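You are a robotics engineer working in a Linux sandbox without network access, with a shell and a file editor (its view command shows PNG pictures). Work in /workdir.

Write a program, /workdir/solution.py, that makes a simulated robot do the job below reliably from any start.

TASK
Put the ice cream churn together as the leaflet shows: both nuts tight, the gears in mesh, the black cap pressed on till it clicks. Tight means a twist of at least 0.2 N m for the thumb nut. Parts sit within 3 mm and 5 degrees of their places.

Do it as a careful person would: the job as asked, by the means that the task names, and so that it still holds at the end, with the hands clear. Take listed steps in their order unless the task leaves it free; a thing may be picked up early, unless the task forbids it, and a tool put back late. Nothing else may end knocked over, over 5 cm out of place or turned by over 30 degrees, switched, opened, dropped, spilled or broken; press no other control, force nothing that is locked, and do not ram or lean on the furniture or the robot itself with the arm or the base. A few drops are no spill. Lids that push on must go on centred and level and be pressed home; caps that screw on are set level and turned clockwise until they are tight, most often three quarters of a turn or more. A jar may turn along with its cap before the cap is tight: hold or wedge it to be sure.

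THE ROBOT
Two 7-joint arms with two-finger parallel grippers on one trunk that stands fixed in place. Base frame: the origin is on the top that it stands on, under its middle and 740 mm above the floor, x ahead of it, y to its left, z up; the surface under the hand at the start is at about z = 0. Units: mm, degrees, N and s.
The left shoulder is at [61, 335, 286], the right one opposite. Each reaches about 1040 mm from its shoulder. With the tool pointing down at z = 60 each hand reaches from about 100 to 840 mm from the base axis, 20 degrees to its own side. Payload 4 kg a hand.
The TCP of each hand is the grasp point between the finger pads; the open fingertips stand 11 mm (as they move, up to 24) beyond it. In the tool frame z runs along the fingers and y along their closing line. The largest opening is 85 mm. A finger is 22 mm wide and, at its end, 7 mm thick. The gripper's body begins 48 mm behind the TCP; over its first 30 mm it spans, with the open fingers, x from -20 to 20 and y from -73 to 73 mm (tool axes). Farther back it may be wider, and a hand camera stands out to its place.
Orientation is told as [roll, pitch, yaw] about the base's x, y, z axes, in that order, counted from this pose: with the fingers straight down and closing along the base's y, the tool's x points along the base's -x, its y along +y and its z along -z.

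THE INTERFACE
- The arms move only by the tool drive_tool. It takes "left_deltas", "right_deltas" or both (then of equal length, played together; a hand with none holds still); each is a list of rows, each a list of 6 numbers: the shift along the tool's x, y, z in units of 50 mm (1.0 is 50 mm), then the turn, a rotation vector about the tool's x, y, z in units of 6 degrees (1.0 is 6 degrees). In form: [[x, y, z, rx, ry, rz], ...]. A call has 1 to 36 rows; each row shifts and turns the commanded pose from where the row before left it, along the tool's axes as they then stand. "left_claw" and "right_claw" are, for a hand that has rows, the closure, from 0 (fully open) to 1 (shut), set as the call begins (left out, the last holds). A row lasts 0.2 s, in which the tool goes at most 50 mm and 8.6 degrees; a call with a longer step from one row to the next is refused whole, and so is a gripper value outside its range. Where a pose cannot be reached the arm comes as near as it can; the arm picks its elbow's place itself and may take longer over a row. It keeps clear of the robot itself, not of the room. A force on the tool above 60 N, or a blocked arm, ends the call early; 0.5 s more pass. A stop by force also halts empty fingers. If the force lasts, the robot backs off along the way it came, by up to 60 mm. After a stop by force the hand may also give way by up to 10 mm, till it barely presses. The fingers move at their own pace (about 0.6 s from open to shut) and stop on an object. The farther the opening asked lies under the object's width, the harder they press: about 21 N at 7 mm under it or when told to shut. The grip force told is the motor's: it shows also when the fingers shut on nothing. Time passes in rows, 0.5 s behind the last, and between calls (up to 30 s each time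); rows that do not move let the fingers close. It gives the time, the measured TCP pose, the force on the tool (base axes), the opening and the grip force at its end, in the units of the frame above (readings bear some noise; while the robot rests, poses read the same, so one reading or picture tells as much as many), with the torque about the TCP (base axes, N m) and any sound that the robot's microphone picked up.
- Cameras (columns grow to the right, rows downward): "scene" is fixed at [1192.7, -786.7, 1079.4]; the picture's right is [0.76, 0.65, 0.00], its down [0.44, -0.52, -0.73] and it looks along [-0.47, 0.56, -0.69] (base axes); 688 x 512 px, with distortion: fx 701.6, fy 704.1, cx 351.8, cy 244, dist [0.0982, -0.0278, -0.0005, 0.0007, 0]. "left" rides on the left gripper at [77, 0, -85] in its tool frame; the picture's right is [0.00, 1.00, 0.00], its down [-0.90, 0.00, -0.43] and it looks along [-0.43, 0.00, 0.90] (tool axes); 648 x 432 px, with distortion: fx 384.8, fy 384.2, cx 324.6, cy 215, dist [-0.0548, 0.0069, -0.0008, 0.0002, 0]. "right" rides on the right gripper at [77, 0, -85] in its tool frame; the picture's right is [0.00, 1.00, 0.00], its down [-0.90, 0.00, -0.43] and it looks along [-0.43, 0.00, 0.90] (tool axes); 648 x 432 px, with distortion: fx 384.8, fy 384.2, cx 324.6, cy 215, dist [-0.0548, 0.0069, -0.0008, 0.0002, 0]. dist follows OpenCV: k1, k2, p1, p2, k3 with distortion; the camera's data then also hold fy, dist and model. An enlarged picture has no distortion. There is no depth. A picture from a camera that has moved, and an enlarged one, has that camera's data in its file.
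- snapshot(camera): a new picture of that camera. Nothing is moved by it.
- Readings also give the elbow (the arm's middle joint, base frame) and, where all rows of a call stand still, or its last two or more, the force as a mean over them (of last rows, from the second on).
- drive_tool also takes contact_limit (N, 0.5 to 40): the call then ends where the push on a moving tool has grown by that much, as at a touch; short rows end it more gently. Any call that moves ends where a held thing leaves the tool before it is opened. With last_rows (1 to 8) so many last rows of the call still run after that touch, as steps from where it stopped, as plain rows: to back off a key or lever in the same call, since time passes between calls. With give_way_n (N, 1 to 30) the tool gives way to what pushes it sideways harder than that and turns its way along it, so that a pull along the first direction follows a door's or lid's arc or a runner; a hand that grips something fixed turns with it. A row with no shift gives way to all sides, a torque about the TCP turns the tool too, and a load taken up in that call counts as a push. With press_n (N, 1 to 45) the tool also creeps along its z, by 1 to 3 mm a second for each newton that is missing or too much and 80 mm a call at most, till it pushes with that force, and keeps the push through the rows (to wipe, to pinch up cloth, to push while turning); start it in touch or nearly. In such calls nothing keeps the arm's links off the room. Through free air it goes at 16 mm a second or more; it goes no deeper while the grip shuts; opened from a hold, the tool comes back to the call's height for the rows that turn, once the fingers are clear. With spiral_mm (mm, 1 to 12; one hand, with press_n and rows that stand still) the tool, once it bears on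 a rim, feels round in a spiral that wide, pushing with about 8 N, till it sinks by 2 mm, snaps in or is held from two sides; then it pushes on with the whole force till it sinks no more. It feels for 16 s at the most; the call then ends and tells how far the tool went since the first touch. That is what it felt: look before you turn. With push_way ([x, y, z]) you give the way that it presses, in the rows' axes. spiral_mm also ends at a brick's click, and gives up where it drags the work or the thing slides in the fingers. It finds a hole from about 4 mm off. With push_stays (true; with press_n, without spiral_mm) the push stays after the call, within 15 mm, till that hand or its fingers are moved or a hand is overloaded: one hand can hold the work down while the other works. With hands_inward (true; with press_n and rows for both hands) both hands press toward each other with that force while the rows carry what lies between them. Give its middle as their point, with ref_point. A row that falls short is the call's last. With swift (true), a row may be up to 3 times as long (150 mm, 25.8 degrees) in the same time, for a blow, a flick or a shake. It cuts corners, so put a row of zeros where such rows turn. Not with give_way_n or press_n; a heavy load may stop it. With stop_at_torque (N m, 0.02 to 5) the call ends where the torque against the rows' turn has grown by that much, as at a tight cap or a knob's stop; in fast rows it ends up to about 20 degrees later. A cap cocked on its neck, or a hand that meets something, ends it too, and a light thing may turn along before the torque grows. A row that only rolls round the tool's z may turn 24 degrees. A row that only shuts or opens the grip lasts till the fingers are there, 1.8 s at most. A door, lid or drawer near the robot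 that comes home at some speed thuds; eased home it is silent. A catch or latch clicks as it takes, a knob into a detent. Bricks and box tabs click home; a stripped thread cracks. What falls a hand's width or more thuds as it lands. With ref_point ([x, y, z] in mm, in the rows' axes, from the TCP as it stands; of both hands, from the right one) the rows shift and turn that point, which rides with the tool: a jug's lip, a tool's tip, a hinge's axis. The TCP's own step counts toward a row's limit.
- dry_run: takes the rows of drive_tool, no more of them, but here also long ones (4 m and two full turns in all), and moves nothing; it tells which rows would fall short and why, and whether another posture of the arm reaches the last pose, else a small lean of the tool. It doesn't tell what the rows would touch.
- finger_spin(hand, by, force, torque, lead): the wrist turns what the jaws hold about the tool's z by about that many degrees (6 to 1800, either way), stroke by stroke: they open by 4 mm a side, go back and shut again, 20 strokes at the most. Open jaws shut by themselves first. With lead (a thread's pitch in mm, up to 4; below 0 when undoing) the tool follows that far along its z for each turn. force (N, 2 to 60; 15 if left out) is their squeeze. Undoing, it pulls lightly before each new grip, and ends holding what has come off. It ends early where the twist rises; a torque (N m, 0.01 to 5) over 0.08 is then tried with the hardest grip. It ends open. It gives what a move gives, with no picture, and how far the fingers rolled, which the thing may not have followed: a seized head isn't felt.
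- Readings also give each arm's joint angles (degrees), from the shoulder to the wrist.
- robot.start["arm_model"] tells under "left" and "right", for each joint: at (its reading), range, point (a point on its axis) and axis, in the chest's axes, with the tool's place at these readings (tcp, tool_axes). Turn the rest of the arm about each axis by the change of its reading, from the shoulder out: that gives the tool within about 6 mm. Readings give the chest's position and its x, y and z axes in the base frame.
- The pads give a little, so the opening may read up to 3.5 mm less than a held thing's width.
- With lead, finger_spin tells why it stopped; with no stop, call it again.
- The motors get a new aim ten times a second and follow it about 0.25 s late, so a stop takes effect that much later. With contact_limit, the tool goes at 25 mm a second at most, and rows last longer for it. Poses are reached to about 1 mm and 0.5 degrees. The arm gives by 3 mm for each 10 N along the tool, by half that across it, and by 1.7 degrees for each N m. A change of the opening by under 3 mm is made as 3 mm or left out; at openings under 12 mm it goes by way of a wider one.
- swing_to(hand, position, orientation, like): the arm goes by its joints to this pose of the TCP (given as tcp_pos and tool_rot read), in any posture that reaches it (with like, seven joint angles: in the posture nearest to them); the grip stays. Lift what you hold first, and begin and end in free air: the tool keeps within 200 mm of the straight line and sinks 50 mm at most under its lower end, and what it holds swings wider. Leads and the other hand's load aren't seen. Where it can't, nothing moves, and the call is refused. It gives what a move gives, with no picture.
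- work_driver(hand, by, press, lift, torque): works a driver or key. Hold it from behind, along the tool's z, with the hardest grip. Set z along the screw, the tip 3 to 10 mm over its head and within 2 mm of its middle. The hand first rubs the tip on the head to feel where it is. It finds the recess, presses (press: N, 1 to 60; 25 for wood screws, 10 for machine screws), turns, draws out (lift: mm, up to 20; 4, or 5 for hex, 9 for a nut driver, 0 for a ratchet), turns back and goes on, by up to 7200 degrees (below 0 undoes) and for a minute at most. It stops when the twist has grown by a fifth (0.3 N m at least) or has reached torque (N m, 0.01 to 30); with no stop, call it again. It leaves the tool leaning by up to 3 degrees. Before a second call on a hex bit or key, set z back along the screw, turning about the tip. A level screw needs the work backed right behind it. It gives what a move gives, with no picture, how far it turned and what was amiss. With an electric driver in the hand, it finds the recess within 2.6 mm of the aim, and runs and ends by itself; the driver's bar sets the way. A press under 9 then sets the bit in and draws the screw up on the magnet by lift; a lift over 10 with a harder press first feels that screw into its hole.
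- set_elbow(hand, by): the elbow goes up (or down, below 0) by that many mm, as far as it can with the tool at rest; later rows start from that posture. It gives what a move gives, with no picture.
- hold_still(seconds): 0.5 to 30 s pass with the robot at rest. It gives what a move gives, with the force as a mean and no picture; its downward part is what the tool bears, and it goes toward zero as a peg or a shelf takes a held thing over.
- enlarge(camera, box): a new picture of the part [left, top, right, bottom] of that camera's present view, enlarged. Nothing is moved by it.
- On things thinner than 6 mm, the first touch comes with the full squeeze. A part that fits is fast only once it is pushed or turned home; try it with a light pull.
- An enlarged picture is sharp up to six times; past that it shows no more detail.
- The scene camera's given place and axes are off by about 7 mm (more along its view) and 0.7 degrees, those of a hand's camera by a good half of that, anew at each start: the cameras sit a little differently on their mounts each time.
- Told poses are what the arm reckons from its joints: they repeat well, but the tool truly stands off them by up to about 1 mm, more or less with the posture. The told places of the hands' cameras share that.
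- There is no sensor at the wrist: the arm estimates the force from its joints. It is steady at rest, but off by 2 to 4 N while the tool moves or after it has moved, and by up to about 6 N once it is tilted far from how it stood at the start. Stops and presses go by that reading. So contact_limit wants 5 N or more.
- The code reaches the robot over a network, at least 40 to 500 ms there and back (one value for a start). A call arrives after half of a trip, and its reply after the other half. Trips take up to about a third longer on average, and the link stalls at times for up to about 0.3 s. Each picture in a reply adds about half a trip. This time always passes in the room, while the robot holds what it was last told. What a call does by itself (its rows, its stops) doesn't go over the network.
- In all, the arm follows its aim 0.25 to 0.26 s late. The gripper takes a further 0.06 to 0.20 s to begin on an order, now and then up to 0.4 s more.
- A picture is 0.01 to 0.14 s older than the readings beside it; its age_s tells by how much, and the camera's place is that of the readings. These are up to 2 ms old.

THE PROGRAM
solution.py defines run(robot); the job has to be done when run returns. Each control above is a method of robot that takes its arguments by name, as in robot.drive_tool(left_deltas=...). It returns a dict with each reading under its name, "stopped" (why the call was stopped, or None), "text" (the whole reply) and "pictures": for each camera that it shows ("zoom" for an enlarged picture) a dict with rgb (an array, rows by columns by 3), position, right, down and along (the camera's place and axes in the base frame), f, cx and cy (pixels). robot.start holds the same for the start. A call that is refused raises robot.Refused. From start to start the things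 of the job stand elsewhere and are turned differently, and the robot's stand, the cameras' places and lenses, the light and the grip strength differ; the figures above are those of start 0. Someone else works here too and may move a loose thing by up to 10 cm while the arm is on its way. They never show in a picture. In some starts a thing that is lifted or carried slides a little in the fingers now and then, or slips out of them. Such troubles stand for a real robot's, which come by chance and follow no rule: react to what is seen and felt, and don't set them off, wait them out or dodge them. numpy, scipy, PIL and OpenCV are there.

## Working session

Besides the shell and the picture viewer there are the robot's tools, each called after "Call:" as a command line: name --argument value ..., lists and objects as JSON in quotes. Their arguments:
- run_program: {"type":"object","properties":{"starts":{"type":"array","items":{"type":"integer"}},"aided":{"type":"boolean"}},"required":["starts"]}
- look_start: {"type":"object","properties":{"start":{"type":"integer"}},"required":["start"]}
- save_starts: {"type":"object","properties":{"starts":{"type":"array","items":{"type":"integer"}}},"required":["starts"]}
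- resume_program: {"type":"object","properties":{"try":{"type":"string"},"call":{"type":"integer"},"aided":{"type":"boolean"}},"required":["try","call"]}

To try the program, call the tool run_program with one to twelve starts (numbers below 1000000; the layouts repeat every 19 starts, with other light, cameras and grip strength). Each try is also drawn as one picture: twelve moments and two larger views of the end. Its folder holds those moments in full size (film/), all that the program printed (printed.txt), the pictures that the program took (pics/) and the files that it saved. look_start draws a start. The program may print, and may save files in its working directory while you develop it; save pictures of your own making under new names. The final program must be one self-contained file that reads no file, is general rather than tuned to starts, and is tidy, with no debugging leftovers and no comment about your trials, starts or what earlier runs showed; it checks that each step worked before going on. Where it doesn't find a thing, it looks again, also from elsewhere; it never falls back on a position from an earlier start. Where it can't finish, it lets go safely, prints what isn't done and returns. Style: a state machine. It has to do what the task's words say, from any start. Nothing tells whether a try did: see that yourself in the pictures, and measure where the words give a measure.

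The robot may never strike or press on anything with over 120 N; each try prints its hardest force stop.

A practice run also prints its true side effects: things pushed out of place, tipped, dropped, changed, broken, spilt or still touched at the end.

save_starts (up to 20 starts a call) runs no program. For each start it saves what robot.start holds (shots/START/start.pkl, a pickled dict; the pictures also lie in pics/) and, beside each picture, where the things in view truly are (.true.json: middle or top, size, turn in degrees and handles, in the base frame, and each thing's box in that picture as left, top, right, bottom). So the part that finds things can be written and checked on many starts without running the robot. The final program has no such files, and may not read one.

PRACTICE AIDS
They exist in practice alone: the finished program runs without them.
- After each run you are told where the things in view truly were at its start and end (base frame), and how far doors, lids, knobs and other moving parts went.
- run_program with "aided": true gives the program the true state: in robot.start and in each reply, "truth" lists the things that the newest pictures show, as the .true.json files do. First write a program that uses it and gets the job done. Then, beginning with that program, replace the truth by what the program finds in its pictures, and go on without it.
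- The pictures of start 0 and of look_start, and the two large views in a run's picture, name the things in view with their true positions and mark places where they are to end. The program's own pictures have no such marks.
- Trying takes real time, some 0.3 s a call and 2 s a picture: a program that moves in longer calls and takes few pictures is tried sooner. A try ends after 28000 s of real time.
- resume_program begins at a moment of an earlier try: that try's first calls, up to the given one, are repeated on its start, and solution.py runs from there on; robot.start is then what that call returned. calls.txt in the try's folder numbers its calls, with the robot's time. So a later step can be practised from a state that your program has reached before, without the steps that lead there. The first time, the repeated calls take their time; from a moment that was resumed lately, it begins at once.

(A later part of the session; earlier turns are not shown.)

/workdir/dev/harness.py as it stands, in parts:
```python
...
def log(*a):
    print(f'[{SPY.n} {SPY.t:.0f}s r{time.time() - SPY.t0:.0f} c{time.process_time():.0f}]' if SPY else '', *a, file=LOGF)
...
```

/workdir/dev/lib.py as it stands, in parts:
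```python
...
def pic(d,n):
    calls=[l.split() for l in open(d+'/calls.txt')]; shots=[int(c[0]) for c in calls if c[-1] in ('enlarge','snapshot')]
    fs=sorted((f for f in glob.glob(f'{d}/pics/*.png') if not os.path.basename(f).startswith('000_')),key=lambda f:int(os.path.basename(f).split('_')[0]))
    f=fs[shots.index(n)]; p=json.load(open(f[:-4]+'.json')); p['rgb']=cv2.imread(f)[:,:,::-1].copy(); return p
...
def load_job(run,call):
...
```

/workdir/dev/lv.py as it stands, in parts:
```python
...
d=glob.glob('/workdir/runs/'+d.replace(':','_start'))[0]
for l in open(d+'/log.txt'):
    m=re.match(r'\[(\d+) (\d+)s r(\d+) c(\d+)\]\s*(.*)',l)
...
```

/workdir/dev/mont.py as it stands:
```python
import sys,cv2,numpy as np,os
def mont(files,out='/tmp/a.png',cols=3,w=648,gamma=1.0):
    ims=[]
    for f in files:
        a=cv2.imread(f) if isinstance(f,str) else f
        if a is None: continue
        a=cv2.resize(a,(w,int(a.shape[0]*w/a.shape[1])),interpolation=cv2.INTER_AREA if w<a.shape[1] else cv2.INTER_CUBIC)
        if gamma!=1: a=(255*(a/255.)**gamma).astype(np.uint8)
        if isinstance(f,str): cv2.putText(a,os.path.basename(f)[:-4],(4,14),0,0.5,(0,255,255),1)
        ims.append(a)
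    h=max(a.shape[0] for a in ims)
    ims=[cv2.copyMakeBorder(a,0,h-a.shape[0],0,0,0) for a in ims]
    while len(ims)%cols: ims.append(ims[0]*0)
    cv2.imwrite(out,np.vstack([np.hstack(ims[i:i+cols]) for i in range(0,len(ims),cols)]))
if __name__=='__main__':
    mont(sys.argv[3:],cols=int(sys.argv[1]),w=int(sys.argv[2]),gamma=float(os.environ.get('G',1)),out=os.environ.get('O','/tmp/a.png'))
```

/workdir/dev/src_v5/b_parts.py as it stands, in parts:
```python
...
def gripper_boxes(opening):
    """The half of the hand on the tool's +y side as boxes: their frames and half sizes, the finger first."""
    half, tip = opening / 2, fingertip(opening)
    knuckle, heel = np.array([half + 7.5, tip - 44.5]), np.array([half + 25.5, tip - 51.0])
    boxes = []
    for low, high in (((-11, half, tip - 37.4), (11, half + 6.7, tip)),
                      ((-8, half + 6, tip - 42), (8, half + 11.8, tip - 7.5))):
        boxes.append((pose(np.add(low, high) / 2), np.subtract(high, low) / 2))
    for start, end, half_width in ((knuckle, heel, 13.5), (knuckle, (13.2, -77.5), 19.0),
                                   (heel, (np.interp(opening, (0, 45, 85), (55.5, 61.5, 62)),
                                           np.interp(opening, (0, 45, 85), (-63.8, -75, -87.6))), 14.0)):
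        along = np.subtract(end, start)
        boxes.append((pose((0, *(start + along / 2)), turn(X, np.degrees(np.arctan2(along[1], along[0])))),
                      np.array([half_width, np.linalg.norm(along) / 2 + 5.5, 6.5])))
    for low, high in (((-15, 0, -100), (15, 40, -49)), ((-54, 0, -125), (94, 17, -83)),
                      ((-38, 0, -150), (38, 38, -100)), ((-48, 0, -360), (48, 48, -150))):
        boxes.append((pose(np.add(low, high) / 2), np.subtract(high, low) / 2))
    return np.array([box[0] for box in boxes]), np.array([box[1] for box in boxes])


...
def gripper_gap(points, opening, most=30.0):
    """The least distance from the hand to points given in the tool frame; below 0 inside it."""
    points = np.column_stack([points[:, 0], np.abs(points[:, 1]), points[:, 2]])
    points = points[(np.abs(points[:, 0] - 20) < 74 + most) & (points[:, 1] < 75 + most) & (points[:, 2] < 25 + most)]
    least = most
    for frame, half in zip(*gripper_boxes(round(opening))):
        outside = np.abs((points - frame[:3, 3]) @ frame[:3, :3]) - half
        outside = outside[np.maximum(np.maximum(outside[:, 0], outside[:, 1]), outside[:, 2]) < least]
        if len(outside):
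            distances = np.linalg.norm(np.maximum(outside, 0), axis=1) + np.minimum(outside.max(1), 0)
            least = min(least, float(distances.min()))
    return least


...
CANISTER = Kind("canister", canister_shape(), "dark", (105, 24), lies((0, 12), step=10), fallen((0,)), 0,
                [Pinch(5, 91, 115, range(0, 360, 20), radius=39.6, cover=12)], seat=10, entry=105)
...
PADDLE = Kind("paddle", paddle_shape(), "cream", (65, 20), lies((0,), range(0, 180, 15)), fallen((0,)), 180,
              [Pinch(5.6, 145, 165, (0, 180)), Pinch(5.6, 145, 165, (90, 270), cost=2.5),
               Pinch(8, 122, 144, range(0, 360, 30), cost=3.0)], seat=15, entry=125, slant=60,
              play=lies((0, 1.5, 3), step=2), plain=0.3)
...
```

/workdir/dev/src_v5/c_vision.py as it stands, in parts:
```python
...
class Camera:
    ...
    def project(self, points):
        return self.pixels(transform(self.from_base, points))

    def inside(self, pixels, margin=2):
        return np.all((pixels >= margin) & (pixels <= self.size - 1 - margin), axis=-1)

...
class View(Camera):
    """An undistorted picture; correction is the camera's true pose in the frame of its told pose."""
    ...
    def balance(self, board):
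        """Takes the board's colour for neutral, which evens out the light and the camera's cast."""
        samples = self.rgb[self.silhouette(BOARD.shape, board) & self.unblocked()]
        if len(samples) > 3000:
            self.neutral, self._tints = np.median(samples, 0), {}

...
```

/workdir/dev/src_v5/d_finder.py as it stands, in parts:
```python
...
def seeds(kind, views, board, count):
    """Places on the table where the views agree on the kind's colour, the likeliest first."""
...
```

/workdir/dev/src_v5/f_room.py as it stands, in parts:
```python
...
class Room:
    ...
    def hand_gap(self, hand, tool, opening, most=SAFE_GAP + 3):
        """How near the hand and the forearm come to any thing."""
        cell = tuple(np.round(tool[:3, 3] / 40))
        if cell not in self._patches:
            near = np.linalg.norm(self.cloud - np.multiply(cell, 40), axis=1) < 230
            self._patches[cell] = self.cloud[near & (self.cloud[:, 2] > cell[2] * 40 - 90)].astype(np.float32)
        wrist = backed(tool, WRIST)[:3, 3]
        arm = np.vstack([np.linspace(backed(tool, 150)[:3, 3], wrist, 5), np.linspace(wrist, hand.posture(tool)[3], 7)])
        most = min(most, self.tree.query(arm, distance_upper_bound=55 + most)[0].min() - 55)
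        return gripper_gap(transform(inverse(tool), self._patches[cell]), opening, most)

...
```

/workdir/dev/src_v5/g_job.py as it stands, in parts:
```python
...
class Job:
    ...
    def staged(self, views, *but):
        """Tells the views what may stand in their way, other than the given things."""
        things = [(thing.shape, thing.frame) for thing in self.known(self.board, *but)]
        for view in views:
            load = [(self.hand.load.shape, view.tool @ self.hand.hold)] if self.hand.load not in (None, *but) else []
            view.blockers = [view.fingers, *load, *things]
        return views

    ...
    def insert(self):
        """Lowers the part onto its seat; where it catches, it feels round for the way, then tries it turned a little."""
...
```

View /workdir/runs/017_start0/wrist.png

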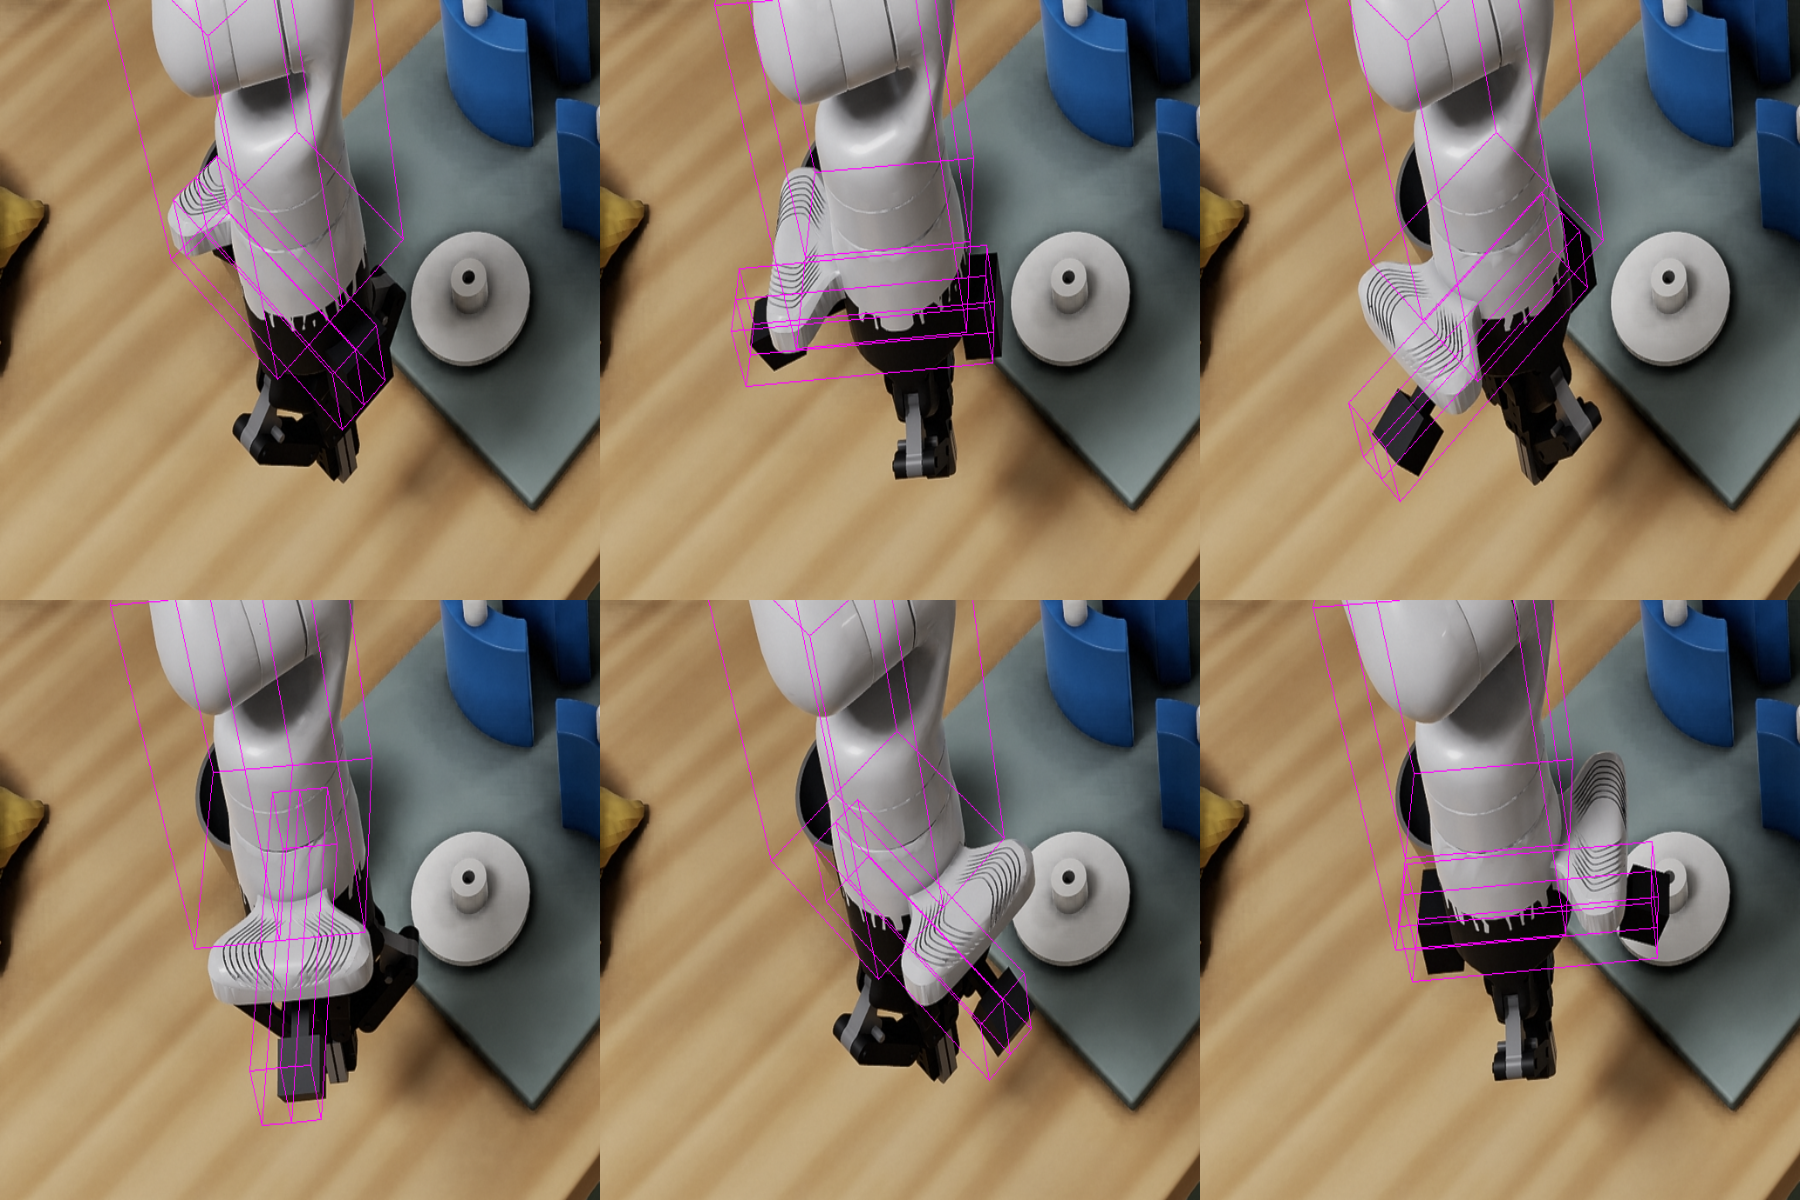

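```bash
cd /workdir/dev; python3 - <<'EOF'
import re
p='src/b_parts.py'; s=open(p).read()
s=s.replace('''    for low, high in (((-15, 0, -100), (15, 40, -49)), ((-54, 0, -125), (94, 17, -83)),
                      ((-38, 0, -150), (38, 38, -100)), ((-48, 0, -360), (48, 48, -150))):''','''    for low, high in (((-15, 0, -100), (15, 40, -49)), ((-54, 0, -125), (97, 16, -83)), ((-38, 0, -150), (38, 38, -100)),
                      ((30, 0, -170), (69, 47, -132)), ((-48, 0, -360), (48, 48, -150))):''')
s=s.replace("(np.abs(points[:, 0] - 20) < 74 + most)","(np.abs(points[:, 0] - 21) < 76 + most)")
open(p,'w').write(s)
p='src/f_room.py'; s=open(p).read()
s=s.replace("axis=1) < 230","axis=1) < 245")
open(p,'w').write(s)
EOF
python3 lv.py 013:100 40 110 r | cut -c1-220 | head -60; python3 - <<'EOF'
import sys; sys.path.insert(0,'/workdir/dev')
from lib import *
d='/workdir/runs/013_start100'
calls=[l.split() for l in open(d+'/calls.txt')]
sn=[int(c[0]) for c in calls if c[-1]=='snapshot' and int(c[0])>55][:6]
print(sn)
ims=[pic(d,n)['rgb'][:,:,::-1] for n in sn]
cv2.imwrite('/tmp/a.png',np.vstack([np.hstack(ims[:3]),np.hstack(ims[3:])]))
EOF
```

```text
43 138s RECOG 011_43_recog_blackcap [676. 384. 19.] match 0.84 len 180 merit 160 (676.1 384.0 11.7 yaw -2.6 tilt 0.1)
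43 138s STATE approach plan right canister final from (453.0 -381.3 6.2 yaw -3.2 tilt 9.0) lean 9 grip [-39.6 0. 115.41] goal (499.8 45.6 21.0 yaw 60.1 tilt 0.0)
54 157s TRACK 012 canister match 0.74 len 614 (451.1 -379.6 6.1 yaw -4.7 tilt 9.8) d=[-1.93 1.62 -0.09] r=[0.8 0.42 -1.51]
55 161s {n13 contact_limit: 6.0} [412.8 -395.6 120.4] [0.9 -10.0 85.5] [-0.2 -1.1 1.0] 27.2 
57 164s DROP canister rise 50 tilt 7
59 168s {n1 claw 0.77} [412.8 -395.8 205.5] [-6.1 -12.1 86.4] [0.1 -1.3 -1.3] 20.0 {heard: thud}
60 169s TROUBLE carry forced drop
61 172s TRUTH [(steel canister [574.0 -393.0 42.0] -101.0 90)]
61 172s STATE survey canister
68 188s RECOG 013_68_recog_pail [503.33 70. 76.] match 0.63 len 2343 merit 1518 (498.7 44.0 10.7 yaw 90.1 tilt 0.2)
68 188s RECOG pail [643.33 46.67 76.] match 0.12 len 335 merit -1093 (592.5 60.0 13.5 yaw 19.4 tilt 2.2)
68 188s TRACK 014 pail match 0.61 len 2268 (498.5 43.7 11.0 yaw 90.1 tilt 0.0) d=[-0.13 -0.27 -0.01] r=[0.02 0. -0.03]
68 188s RECOG canister [438. -128. 116.] match 0.25 len 176 merit -139 (457.5 -105.5 9.2 yaw -0.5 tilt 15.4)
68 188s RECOG canister [438. 136. 116.] match 0.20 len 134 merit -191 (471.5 144.0 29.8 yaw -1.2 tilt 12.9)
68 188s RECOG canister [438. -32. 116.] match 0.29 len 209 merit -103 (469.4 -5.2 30.7 yaw 2.2 tilt 11.3)
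68 188s RECOG 017_68_recog_canister [438. -128. 116.] match 0.60 len 290 merit 175 (489.8 -148.5 43.4 yaw -91.8 tilt 91.6)
72 200s RECOG canister [432.35 -146.69 41.88] match 0.12 len 152 merit -512 (446.1 -141.2 30.4 yaw 0.6 tilt 12.5)
72 200s RECOG 018_72_recog_canister [438. 136. 116.] match 0.56 len 371 merit 198 (487.5 117.5 64.4 yaw -90.1 tilt 90.8)
76 209s RECOG canister [429.96 117.62 63.6] match 0.20 len 183 merit -251 (489.7 129.8 69.2 yaw -88.3 tilt 91.8)
76 209s RECOG 019_76_recog_canister [438. -32. 116.] match 0.64 len 332 merit 222 (491.1 -63.3 57.3 yaw -90.1 tilt 94.5)
80 217s RECOG canister [433.76 -63.17 52.79] match 0.08 len 104 merit -592 (446.3 -62.1 -6.9 yaw 1.2 tilt 0.5)
83 224s RECOG canister [486. -144. 116.] match 0.18 len 259 merit -460 (452.8 -139.9 6.8 yaw -1.9 tilt 9.4)
83 224s RECOG canister [430. 136. 116.] match 0.20 len 132 merit -193 (471.3 144.0 29.8 yaw -1.1 tilt 12.8)
83 224s RECOG canister [438. -128. 116.] match 0.17 len 244 merit -463 (455.8 -141.4 5.6 yaw -1.4 tilt 8.0)
83 224s RECOG canister [486. -144. 116.] match 0.18 len 106 merit -177 (452.6 -217.1 44.4 yaw 179.2 tilt 93.5)
83 224s RECOG canister [430. 136. 116.] match 0.56 len 371 merit 198 (487.5 117.6 64.3 yaw -90.1 tilt 90.8)
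87 234s RECOG canister [429.96 117.65 63.54] match 0.21 len 134 merit -168 (494.9 127.9 41.9 yaw -89.8 tilt 90.2)
87 234s RECOG canister [438. -128. 116.] match 0.42 len 308 merit 52 (489.9 -143.5 42.6 yaw -91.5 tilt 91.5)
90 244s RECOG canister [478. -144. 116.] match 0.17 len 351 merit -654 (456.4 -161.1 4.5 yaw -2.6 tilt 15.8)
90 244s RECOG canister [430. -128. 116.] match 0.16 len 310 merit -694 (459.1 -139.0 6.7 yaw -1.1 tilt 9.9)
90 244s RECOG canister [446. -32. 116.] match 0.14 len 232 merit -643 (474.6 6.2 8.0 yaw -1.2 tilt 15.0)
90 244s RECOG canister [478. -144. 116.] match 0.24 len 248 merit -230 (527.5 -148.8 43.8 yaw -75.7 tilt 92.8)
90 244s RECOG canister [430. -128. 116.] match 0.43 len 609 merit 117 (488.2 -142.6 65.9 yaw -92.3 tilt 92.0)
90 244s RECOG canister [446. -32. 116.] match 0.41 len 611 merit 82 (489.3 -57.5 41.4 yaw -90.5 tilt 90.4)
92 256s RECOG canister [470. -144. 116.] match 0.17 len 362 merit -706 (452.8 -139.3 7.1 yaw -1.9 tilt 9.5)
92 256s RECOG canister [422. -128. 116.] match 0.16 len 305 merit -685 (448.0 -135.4 6.8 yaw 0.5 tilt 12.1)
92 256s RECOG canister [494. 152. 116.] match 0.12 len 197 merit -705 (508.5 167.7 30.1 yaw 1.8 tilt 13.0)
92 256s RECOG canister [470. -144. 116.] match 0.24 len 252 merit -227 (527.7 -149.5 43.8 yaw -76.1 tilt 92.7)
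92 256s RECOG canister [422. -128. 116.] match 0.39 len 534 merit 34 (489.3 -141.9 64.9 yaw -88.3 tilt 90.3)
92 256s RECOG canister [494. 152. 116.] match 0.17 len 225 merit -432 (471.9 88.4 33.2 yaw -167.0 tilt 50.0)
95 276s RECOG canister [470. -144. 116.] match 0.17 len 362 merit -706 (452.8 -139.3 7.1 yaw -1.9 tilt 9.5)
95 276s RECOG canister [486. 152. 116.] match 0.14 len 217 merit -571 (518.7 136.9 20.4 yaw 1.0 tilt 13.8)
95 276s RECOG canister [422. -128. 116.] match 0.16 len 305 merit -685 (448.0 -135.4 6.8 yaw 0.5 tilt 12.1)
95 276s RECOG canister [470. -144. 116.] match 0.24 len 252 merit -227 (527.7 -149.5 43.8 yaw -76.1 tilt 92.7)
95 276s RECOG canister [486. 152. 116.] match 0.26 len 344 merit -231 (533.9 159.7 44.8 yaw -92.6 tilt 93.0)
95 276s RECOG canister [422. -128. 116.] match 0.39 len 534 merit 34 (489.3 -141.9 64.9 yaw -88.3 tilt 90.3)
98 296s RECOG canister [470. -136. 116.] match 0.16 len 328 merit -697 (453.5 -158.8 7.2 yaw -2.5 tilt 14.4)
98 296s RECOG canister [470. 144. 116.] match 0.13 len 234 merit -710 (485.1 126.0 30.8 yaw 0.7 tilt 15.9)
98 296s RECOG canister [422. -128. 116.] match 0.16 len 305 merit -685 (448.0 -135.4 6.8 yaw 0.5 tilt 12.1)
98 296s RECOG canister [470. -136. 116.] match 0.24 len 251 merit -228 (527.6 -149.3 43.8 yaw -75.9 tilt 92.7)
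98 296s RECOG canister [470. 144. 116.] match 0.33 len 493 merit -103 (452.6 60.3 35.6 yaw 180.0 tilt 69.7)
98 296s RECOG canister [422. -128. 116.] match 0.39 len 534 merit 34 (489.3 -141.9 64.9 yaw -88.3 tilt 90.3)
100 314s RECOG canister [470. -136. 116.] match 0.16 len 328 merit -697 (453.5 -158.8 7.2 yaw -2.5 tilt 14.4)
100 314s RECOG canister [486. 152. 116.] match 0.15 len 220 merit -506 (510.0 129.9 6.4 yaw -1.5 tilt 9.8)
100 314s RECOG canister [422. -128. 116.] match 0.16 len 305 merit -685 (448.0 -135.4 6.8 yaw 0.5 tilt 12.1)
100 314s RECOG canister [470. -136. 116.] match 0.24 len 251 merit -228 (527.6 -149.3 43.8 yaw -75.9 tilt 92.7)
100 314s RECOG canister [486. 152. 116.] match 0.20 len 263 merit -374 (403.1 140.4 47.8 yaw 77.7 tilt 68.1)
100 314s RECOG canister [422. -128. 116.] match 0.39 len 534 merit 34 (489.3 -141.9 64.9 yaw -88.3 tilt 90.3)
102 330s RECOG canister [470. -136. 116.] match 0.16 len 328 merit -697 (453.5 -158.8 7.2 yaw -2.5 tilt 14.4)
102 330s RECOG canister [462. -40. 116.] match 0.14 len 311 merit -860 (447.1 -61.0 30.8 yaw -0.2 tilt 11.9)
[64, 68, 83, 90, 92, 95]
```

View /tmp/a.png

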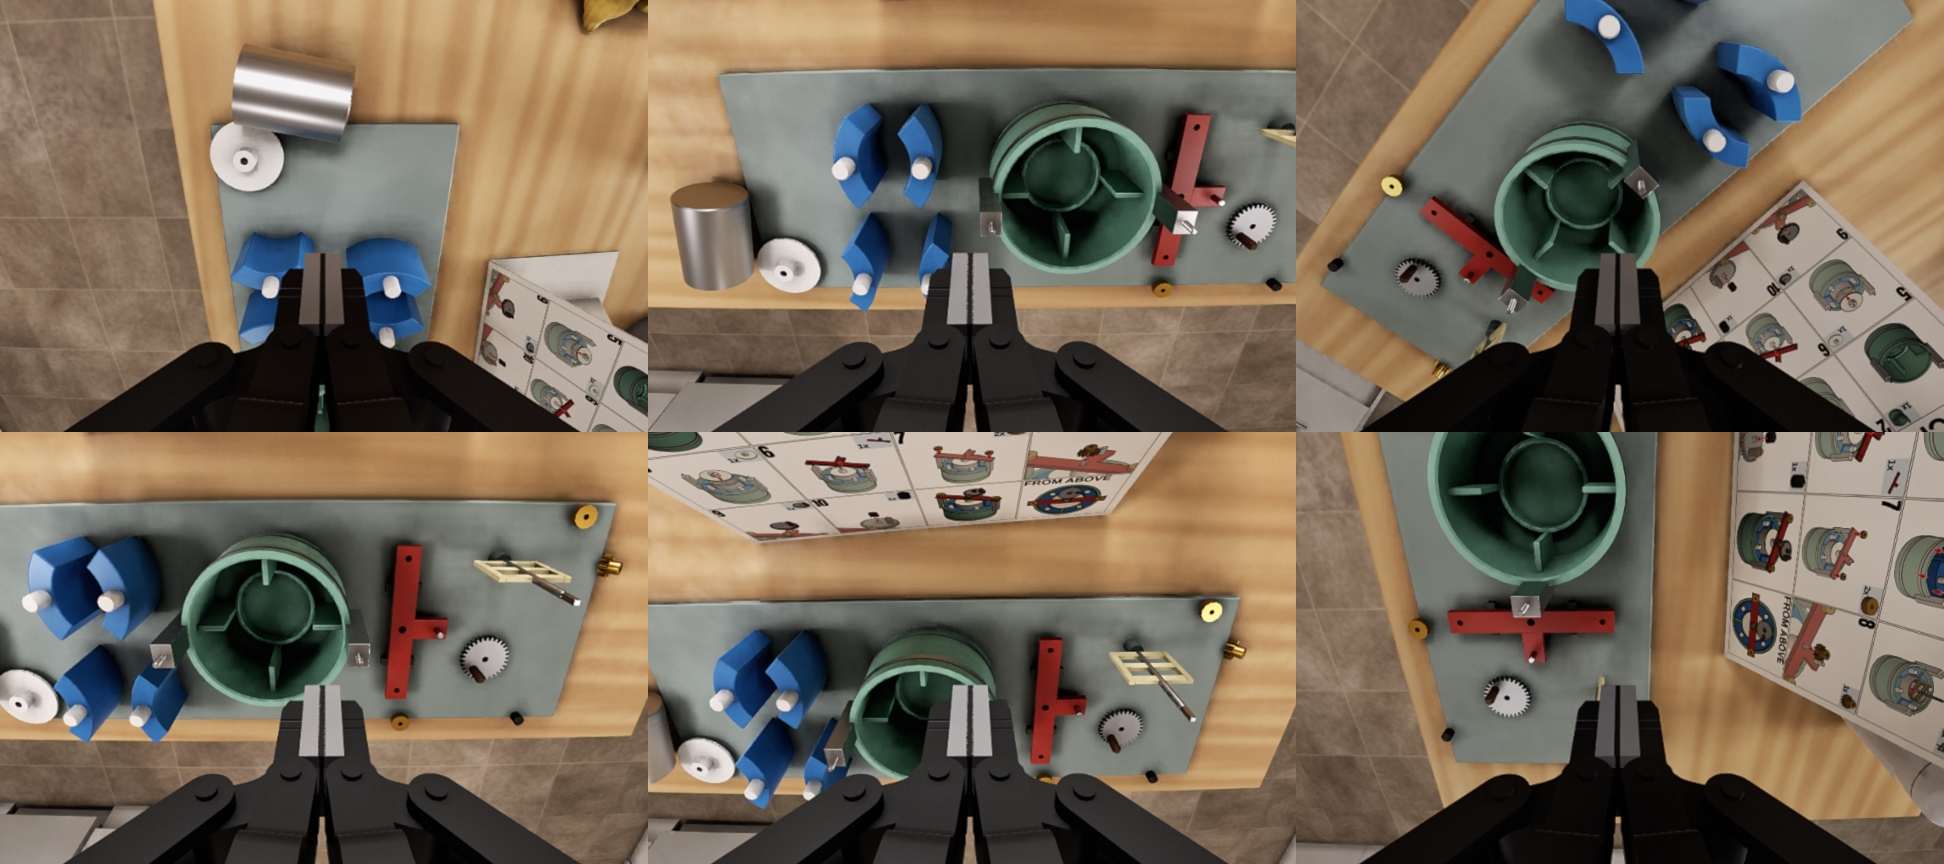

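```bash
cd /workdir/dev; cat > t4.py <<'EOF'
import sys; sys.path.insert(0,'/workdir/dev')
from lib import *
import copy
def views_of(run,calls,job):
    d='/workdir/runs/'+run.replace(':','_start'); out=[]
    L=open(d+'/log.txt').read()
    for n in calls:
        p=pic(d,n)
        # which hand: nearest reading before
        import re
        side=[m for m in re.finditer(r"\[(\d+) [^\]]*\]\s+drive_tool \{'(left|right)_deltas",L) if int(m[1])<n][-1][2]
        h=job.hands[side=='right']
        out.append(View(p,h.correction,0))
    for v in job.staged(out): v.balance(job.board.frame)
    return out
def snaps(run,a,k):
    d='/workdir/runs/'+run.replace(':','_start')
    return [int(c[0]) for c in (l.split() for l in open(d+'/calls.txt')) if c[-1]=='snapshot' and int(c[0])>a][:k]
if __name__=='__main__':
    for run,call,kind,spots in (('013:100',61,CANISTER,[('grey',42,35),('grey',60,30),('grey',42,45)]),('013:110',int(sys.argv[1]),PADDLE,[('cream',5,25),('cream',15,25),('cream',65,20)])):
        job=load_job(run,call)
        for k in (2,3,5):
            V=views_of(run,snaps(run,call,k),job)
            for tint,h,r in spots:
                K=copy.copy(kind); K.tint=tint; K.spot=(h,r)
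                print(run,k,tint,h,r,np.round(seeds(K,job.staged(V),job.board.frame,4))[:,:2].tolist())
EOF
python3 lv.py 013:110 225 270 | cut -c1-200 | head -20;  python3 t4.py 254
```

```text
225 503s TROUBLE carry forced drop
226 504s TRUTH [(churn paddle [657.0 293.0 22.0] 52.0 104)]
226 504s STATE survey paddle
232 515s TRACK 072 pail match 0.69 len 2831 (528.2 32.0 11.0 yaw 45.1 tilt 0.1) d=[0.08 0.49 0.01] r=[-0.07 0.02 0.]
236 532s TRUTH [(churn paddle [657.0 293.0 22.0] 52.0 104)]
236 532s STATE approach plan left paddle REST from (721.7 246.9 41.9 yaw -128.1 tilt 103.9) lean 9 grip [-0. 21.66 149.2] goal (357.5 -253.0 53.6 yaw 171.9 tilt 103.9)
240 542s TRACK 080 paddle match 0.65 len 365 (721.4 247.8 42.4 yaw -127.9 tilt 104.2) d=[-0.31 0.93 0.46] r=[-0.47 -0.01 0.3]
241 546s {n12 contact_limit: 6.0} [601.6 339.5 27.3] [8.6 -0.9 141.6] [1.0 0.3 0.5] 27.7 
244 549s HELD 081 paddle match 0.64 len 312 tool axes d=[1.29 -0.2 5.3] r=[0.63 -1.73 -0.26] hold [151.01 -0.2 -12.39]
246 557s HELD 082 paddle match 0.71 len 351 tool axes d=[1.83 0.31 7.48] r=[0.1 -2.03 0.26] hold [152.84 0.11 -4.91]
247 561s {n11 contact_limit: 6.0} [376.8 -101.3 39.1] [9.2 2.9 82.3] [1.2 1.0 -1.1] 5.6 
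254 576s TRUTH [(churn paddle [364.0 -177.0 15.0] -6.0 90)]
254 576s STATE survey paddle
260 593s TRACK 085 pail match 0.64 len 2030 (527.4 32.4 11.0 yaw 45.3 tilt 0.0) d=[1.25 3.13 -0.] r=[0.01 -0.04 0.21]
loaded 61 survey
013:100 2 grey 42 35 [[585.0, -373.0], [515.0, -385.0], [912.0, -560.0], [643.0, -420.0]]
013:100 2 grey 60 30 [[550.0, -380.0], [610.0, -390.0], [590.0, -330.0], [860.0, -510.0]]
013:100 2 grey 42 45 [[580.0, -390.0], [925.0, -585.0], [895.0, -495.0], [805.0, -540.0]]
013:100 3 grey 42 35 [[585.0, -373.0], [585.0, 548.0], [515.0, -385.0], [573.0, 618.0]]
013:100 3 grey 60 30 [[550.0, -380.0], [610.0, -390.0], [600.0, 520.0], [540.0, 520.0]]
013:100 3 grey 42 45 [[580.0, -390.0], [565.0, 570.0], [925.0, -585.0], [550.0, 660.0]]
013:100 5 grey 42 35 [[585.0, -373.0], [585.0, 548.0], [515.0, -385.0], [877.0, -397.0]]
013:100 5 grey 60 30 [[550.0, -380.0], [610.0, -390.0], [590.0, -330.0], [590.0, 530.0]]
013:100 5 grey 42 45 [[580.0, -390.0], [565.0, 570.0], [895.0, -405.0], [925.0, -585.0]]
loaded 254 survey
013:110 2 cream 5 25 [[242.0, -300.0], [675.0, -125.0], [192.0, -325.0], [125.0, -25.0]]
013:110 2 cream 15 25 [[242.0, -300.0], [667.0, -125.0], [192.0, -325.0], [133.0, -33.0]]
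013:110 2 cream 65 20 [[110.0, -207.0], [637.0, -147.0], [163.0, -60.0], [257.0, -307.0]]
013:110 3 cream 5 25 [[225.0, -308.0], [675.0, -125.0], [275.0, -325.0], [125.0, -25.0]]
013:110 3 cream 15 25 [[233.0, -308.0], [667.0, -125.0], [283.0, -325.0], [133.0, -33.0]]
013:110 3 cream 65 20 [[110.0, -207.0], [637.0, -147.0], [257.0, -307.0], [157.0, -60.0]]
013:110 5 cream 5 25 [[225.0, -308.0], [125.0, -25.0], [275.0, -325.0], [175.0, 8.0]]
013:110 5 cream 15 25 [[233.0, -308.0], [133.0, -33.0], [283.0, -325.0], [192.0, -67.0]]
013:110 5 cream 65 20 [[263.0, -313.0], [157.0, -60.0], [110.0, -207.0], [303.0, -320.0]]
```

```bash
cd /workdir/dev; python3 - <<'EOF'
import sys; sys.path.insert(0,'/workdir/dev')
from t4 import *
job=load_job('013:110',254); V=views_of('013:110',snaps('013:110',254,3),job)
a=np.hstack([v.rgb[:,:,::-1] for v in V]); b=np.hstack([np.dstack([v.tint('cream')*255,v.tint('paper')*255,v.tint('wood')*255]) for v in V]).astype(np.uint8)
cv2.imwrite('/tmp/a.png',np.vstack([a,b]))
for v in V:
    p=v.project(np.array([364,-177,15.])); print(p,v.neutral)
    if v.inside(p,30):
        c,r=p.astype(int); P=v.rgb[r-25:r+25,c-25:c+25].reshape(-1,3).astype(float); P=P[P.sum(1)>np.percentile(P.sum(1),70)]
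        L=np.log(P/v.neutral+.06); print(np.median(P,0),np.median(L[:,0]-L[:,1]),np.median(L[:,2]-L[:,1]))
EOF
```

```text
loaded 254 survey
[376.96 146.93] [125. 129. 123.]
[230. 217. 184.] 0.08624809732088845 -0.11670335487572836
[361.95 163.51] [112. 118. 112.]
[219. 207. 174.] 0.10586392177915793 -0.1172151516095456
[147.11 229.52] [119. 125. 117.]
[229. 216. 185.] 0.09973938648742653 -0.08706369511874534
```

View /tmp/a.png

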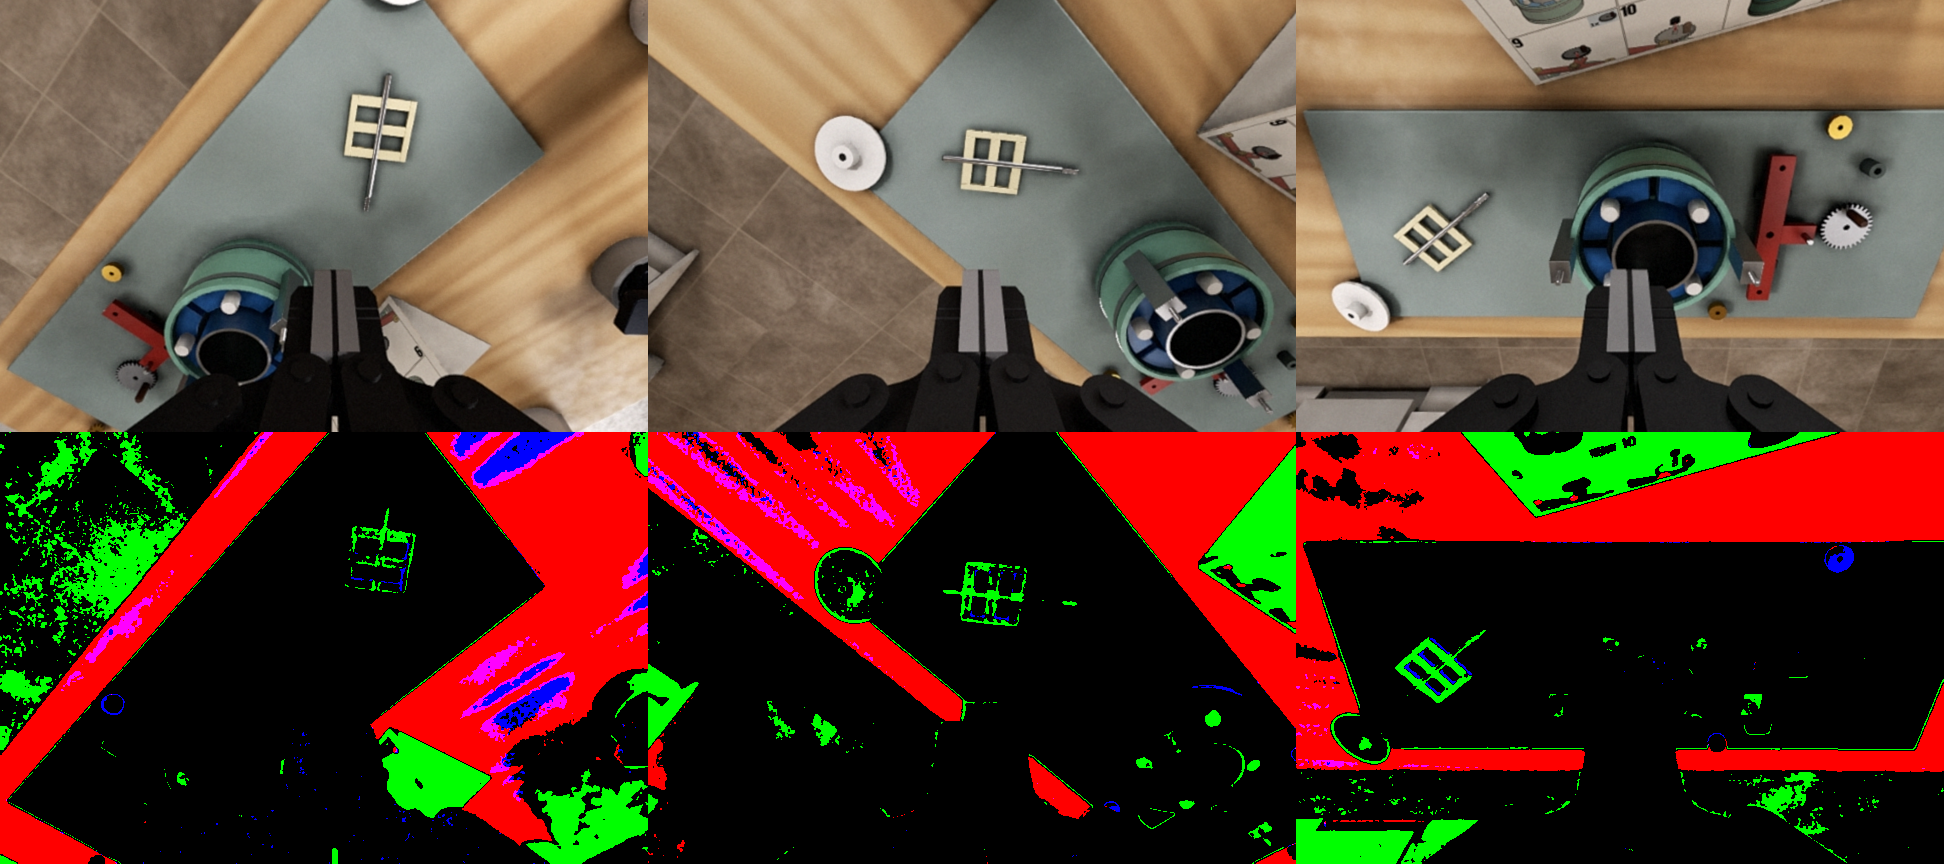

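```bash
cd /workdir/dev; grep -h "TRUTH \[('churn paddle" ../runs/013_start1{01,05,10,11}/log.txt /dev/null -H | cut -c1-150 | awk '!s[$1 $7 $8 $9]++' | head -20; python3 - <<'EOF'
import sys; sys.path.insert(0,'/workdir/dev')
from t4 import *
import re
for st in (101,105,110,111):
    run='013:%d'%st; L=open('/workdir/runs/013_start%d/log.txt'%st).read(); seen=set()
    for m in re.finditer(r"\[(\d+) [^\]]*\] TRUTH \[\('churn paddle', \[([-\d.]+), ([-\d.]+), ([-\d.]+)\], ([-\d.]+), (\d+)\)\]\n[^\n]*STATE survey",L):
        if m[2] in seen: continue
        seen.add(m[2]); call=int(m[1]); c=np.array([float(m[i]) for i in (2,3,4)])
        job=load_job(run,call); V=views_of(run,snaps(run,call,2),job)
        print(run,call,c,m[6])
        for v in V:
            v.tint('cream')
            light=cv2.GaussianBlur(v.rgb.astype(np.float32),(0,0),.8)/v.neutral; logs,bright=np.log(light+.06),light.max(2)
            red,blue=logs[...,0]-logs[...,1],logs[...,2]-logs[...,1]
            v._tints['ivory']=(np.abs(red-.11)<.05)&(np.abs(blue+.15)<.09)&(bright>1.2)
            v._tints['busy']=np.linalg.norm(np.hypot(*v.slopes),axis=2)>12
        for tint,h,r in (('cream',65,20),('ivory',8,35),('busy',8,35)):
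            K=copy.copy(PADDLE); K.tint=tint; K.spot=(h,r)
            print('   ',tint,[int(np.linalg.norm((s-c)[:2])) for s in seeds(K,job.staged(V),job.board.frame,4)])
EOF
```

```text
../runs/013_start101/log.txt:[233 493s r1235 c121] TRUTH [('churn paddle', [437.0, 262.0, 30.0], 97.0, 101)]
../runs/013_start101/log.txt:[242 521s r1300 c131] TRUTH [('churn paddle', [437.0, 262.0, 30.0], 97.0, 101)]
../runs/013_start101/log.txt:[250 537s r1332 c133] TRUTH [('churn paddle', [437.0, 262.0, 30.0], 97.0, 101)]
../runs/013_start101/log.txt:[259 563s r1400 c145] TRUTH [('churn paddle', [437.0, 262.0, 30.0], 97.0, 101)]
../runs/013_start101/log.txt:[268 588s r1444 c148] TRUTH [('churn paddle', [437.0, 262.0, 30.0], 97.0, 101)]
../runs/013_start101/log.txt:[280 624s r1525 c159] TRUTH [('churn paddle', [437.0, 262.0, 30.0], 97.0, 101)]
../runs/013_start101/log.txt:[288 638s r1554 c160] TRUTH [('churn paddle', [437.0, 262.0, 30.0], 97.0, 101)]
../runs/013_start101/log.txt:[297 662s r1620 c170] TRUTH [('churn paddle', [437.0, 262.0, 30.0], 97.0, 101)]
../runs/013_start101/log.txt:[306 687s r1668 c173] TRUTH [('churn paddle', [437.0, 262.0, 30.0], 97.0, 101)]
../runs/013_start101/log.txt:[318 722s r1746 c184] TRUTH [('churn paddle', [437.0, 262.0, 30.0], 97.0, 101)]
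../runs/013_start101/log.txt:[325 738s r1779 c186] TRUTH [('churn paddle', [437.0, 262.0, 30.0], 97.0, 101)]
../runs/013_start101/log.txt:[334 765s r1844 c199] TRUTH [('churn paddle', [437.0, 262.0, 30.0], 97.0, 101)]
../runs/013_start101/log.txt:[342 790s r1888 c202] TRUTH [('churn paddle', [437.0, 262.0, 30.0], 97.0, 101)]
../runs/013_start101/log.txt:[354 828s r1970 c216] TRUTH [('churn paddle', [437.0, 262.0, 30.0], 97.0, 101)]
../runs/013_start101/log.txt:[361 844s r1999 c219] TRUTH [('churn paddle', [437.0, 262.0, 30.0], 97.0, 101)]
../runs/013_start101/log.txt:[370 867s r2056 c227] TRUTH [('churn paddle', [437.0, 262.0, 30.0], 97.0, 101)]
../runs/013_start105/log.txt:[225 517s r1248 c127] TRUTH [('churn paddle', [518.0, 298.0, 22.0], 94.0, 85)]
../runs/013_start105/log.txt:[234 542s r1313 c139] TRUTH [('churn paddle', [518.0, 298.0, 22.0], 94.0, 85)]
../runs/013_start105/log.txt:[243 569s r1371 c143] TRUTH [('churn paddle', [518.0, 298.0, 22.0], 94.0, 85)]
../runs/013_start105/log.txt:[255 608s r1458 c154] TRUTH [('churn paddle', [518.0, 298.0, 22.0], 94.0, 85)]
loaded 233 survey
013:101 233 [437. 262.  30.] 101
    cream [44, 46, 29, 13]
    ivory [16]
    busy [16, 55, 272, 214]
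loaded 225 survey
013:105 225 [518. 298.  22.] 85
    cream [25, 23, 58, 62]
    ivory [31, 59]
    busy [41, 62, 583, 42]
loaded 226 survey
013:110 226 [657. 293.  22.] 104
    cream [28, 50, 20, 24]
    ivory [13, 68, 84]
    busy [26, 394, 50, 98]
loaded 254 survey
013:110 254 [ 364. -177.   15.] 90
    cream [255, 274, 232, 168]
    ivory [35, 42, 494, 408]
    busy [24, 248, 48, 161]
loaded 253 survey
013:111 253 [407. 247.  23.] 103
    cream [472, 632, 187, 245]
    ivory [44, 36]
    busy [17, 152, 630, 57]
```

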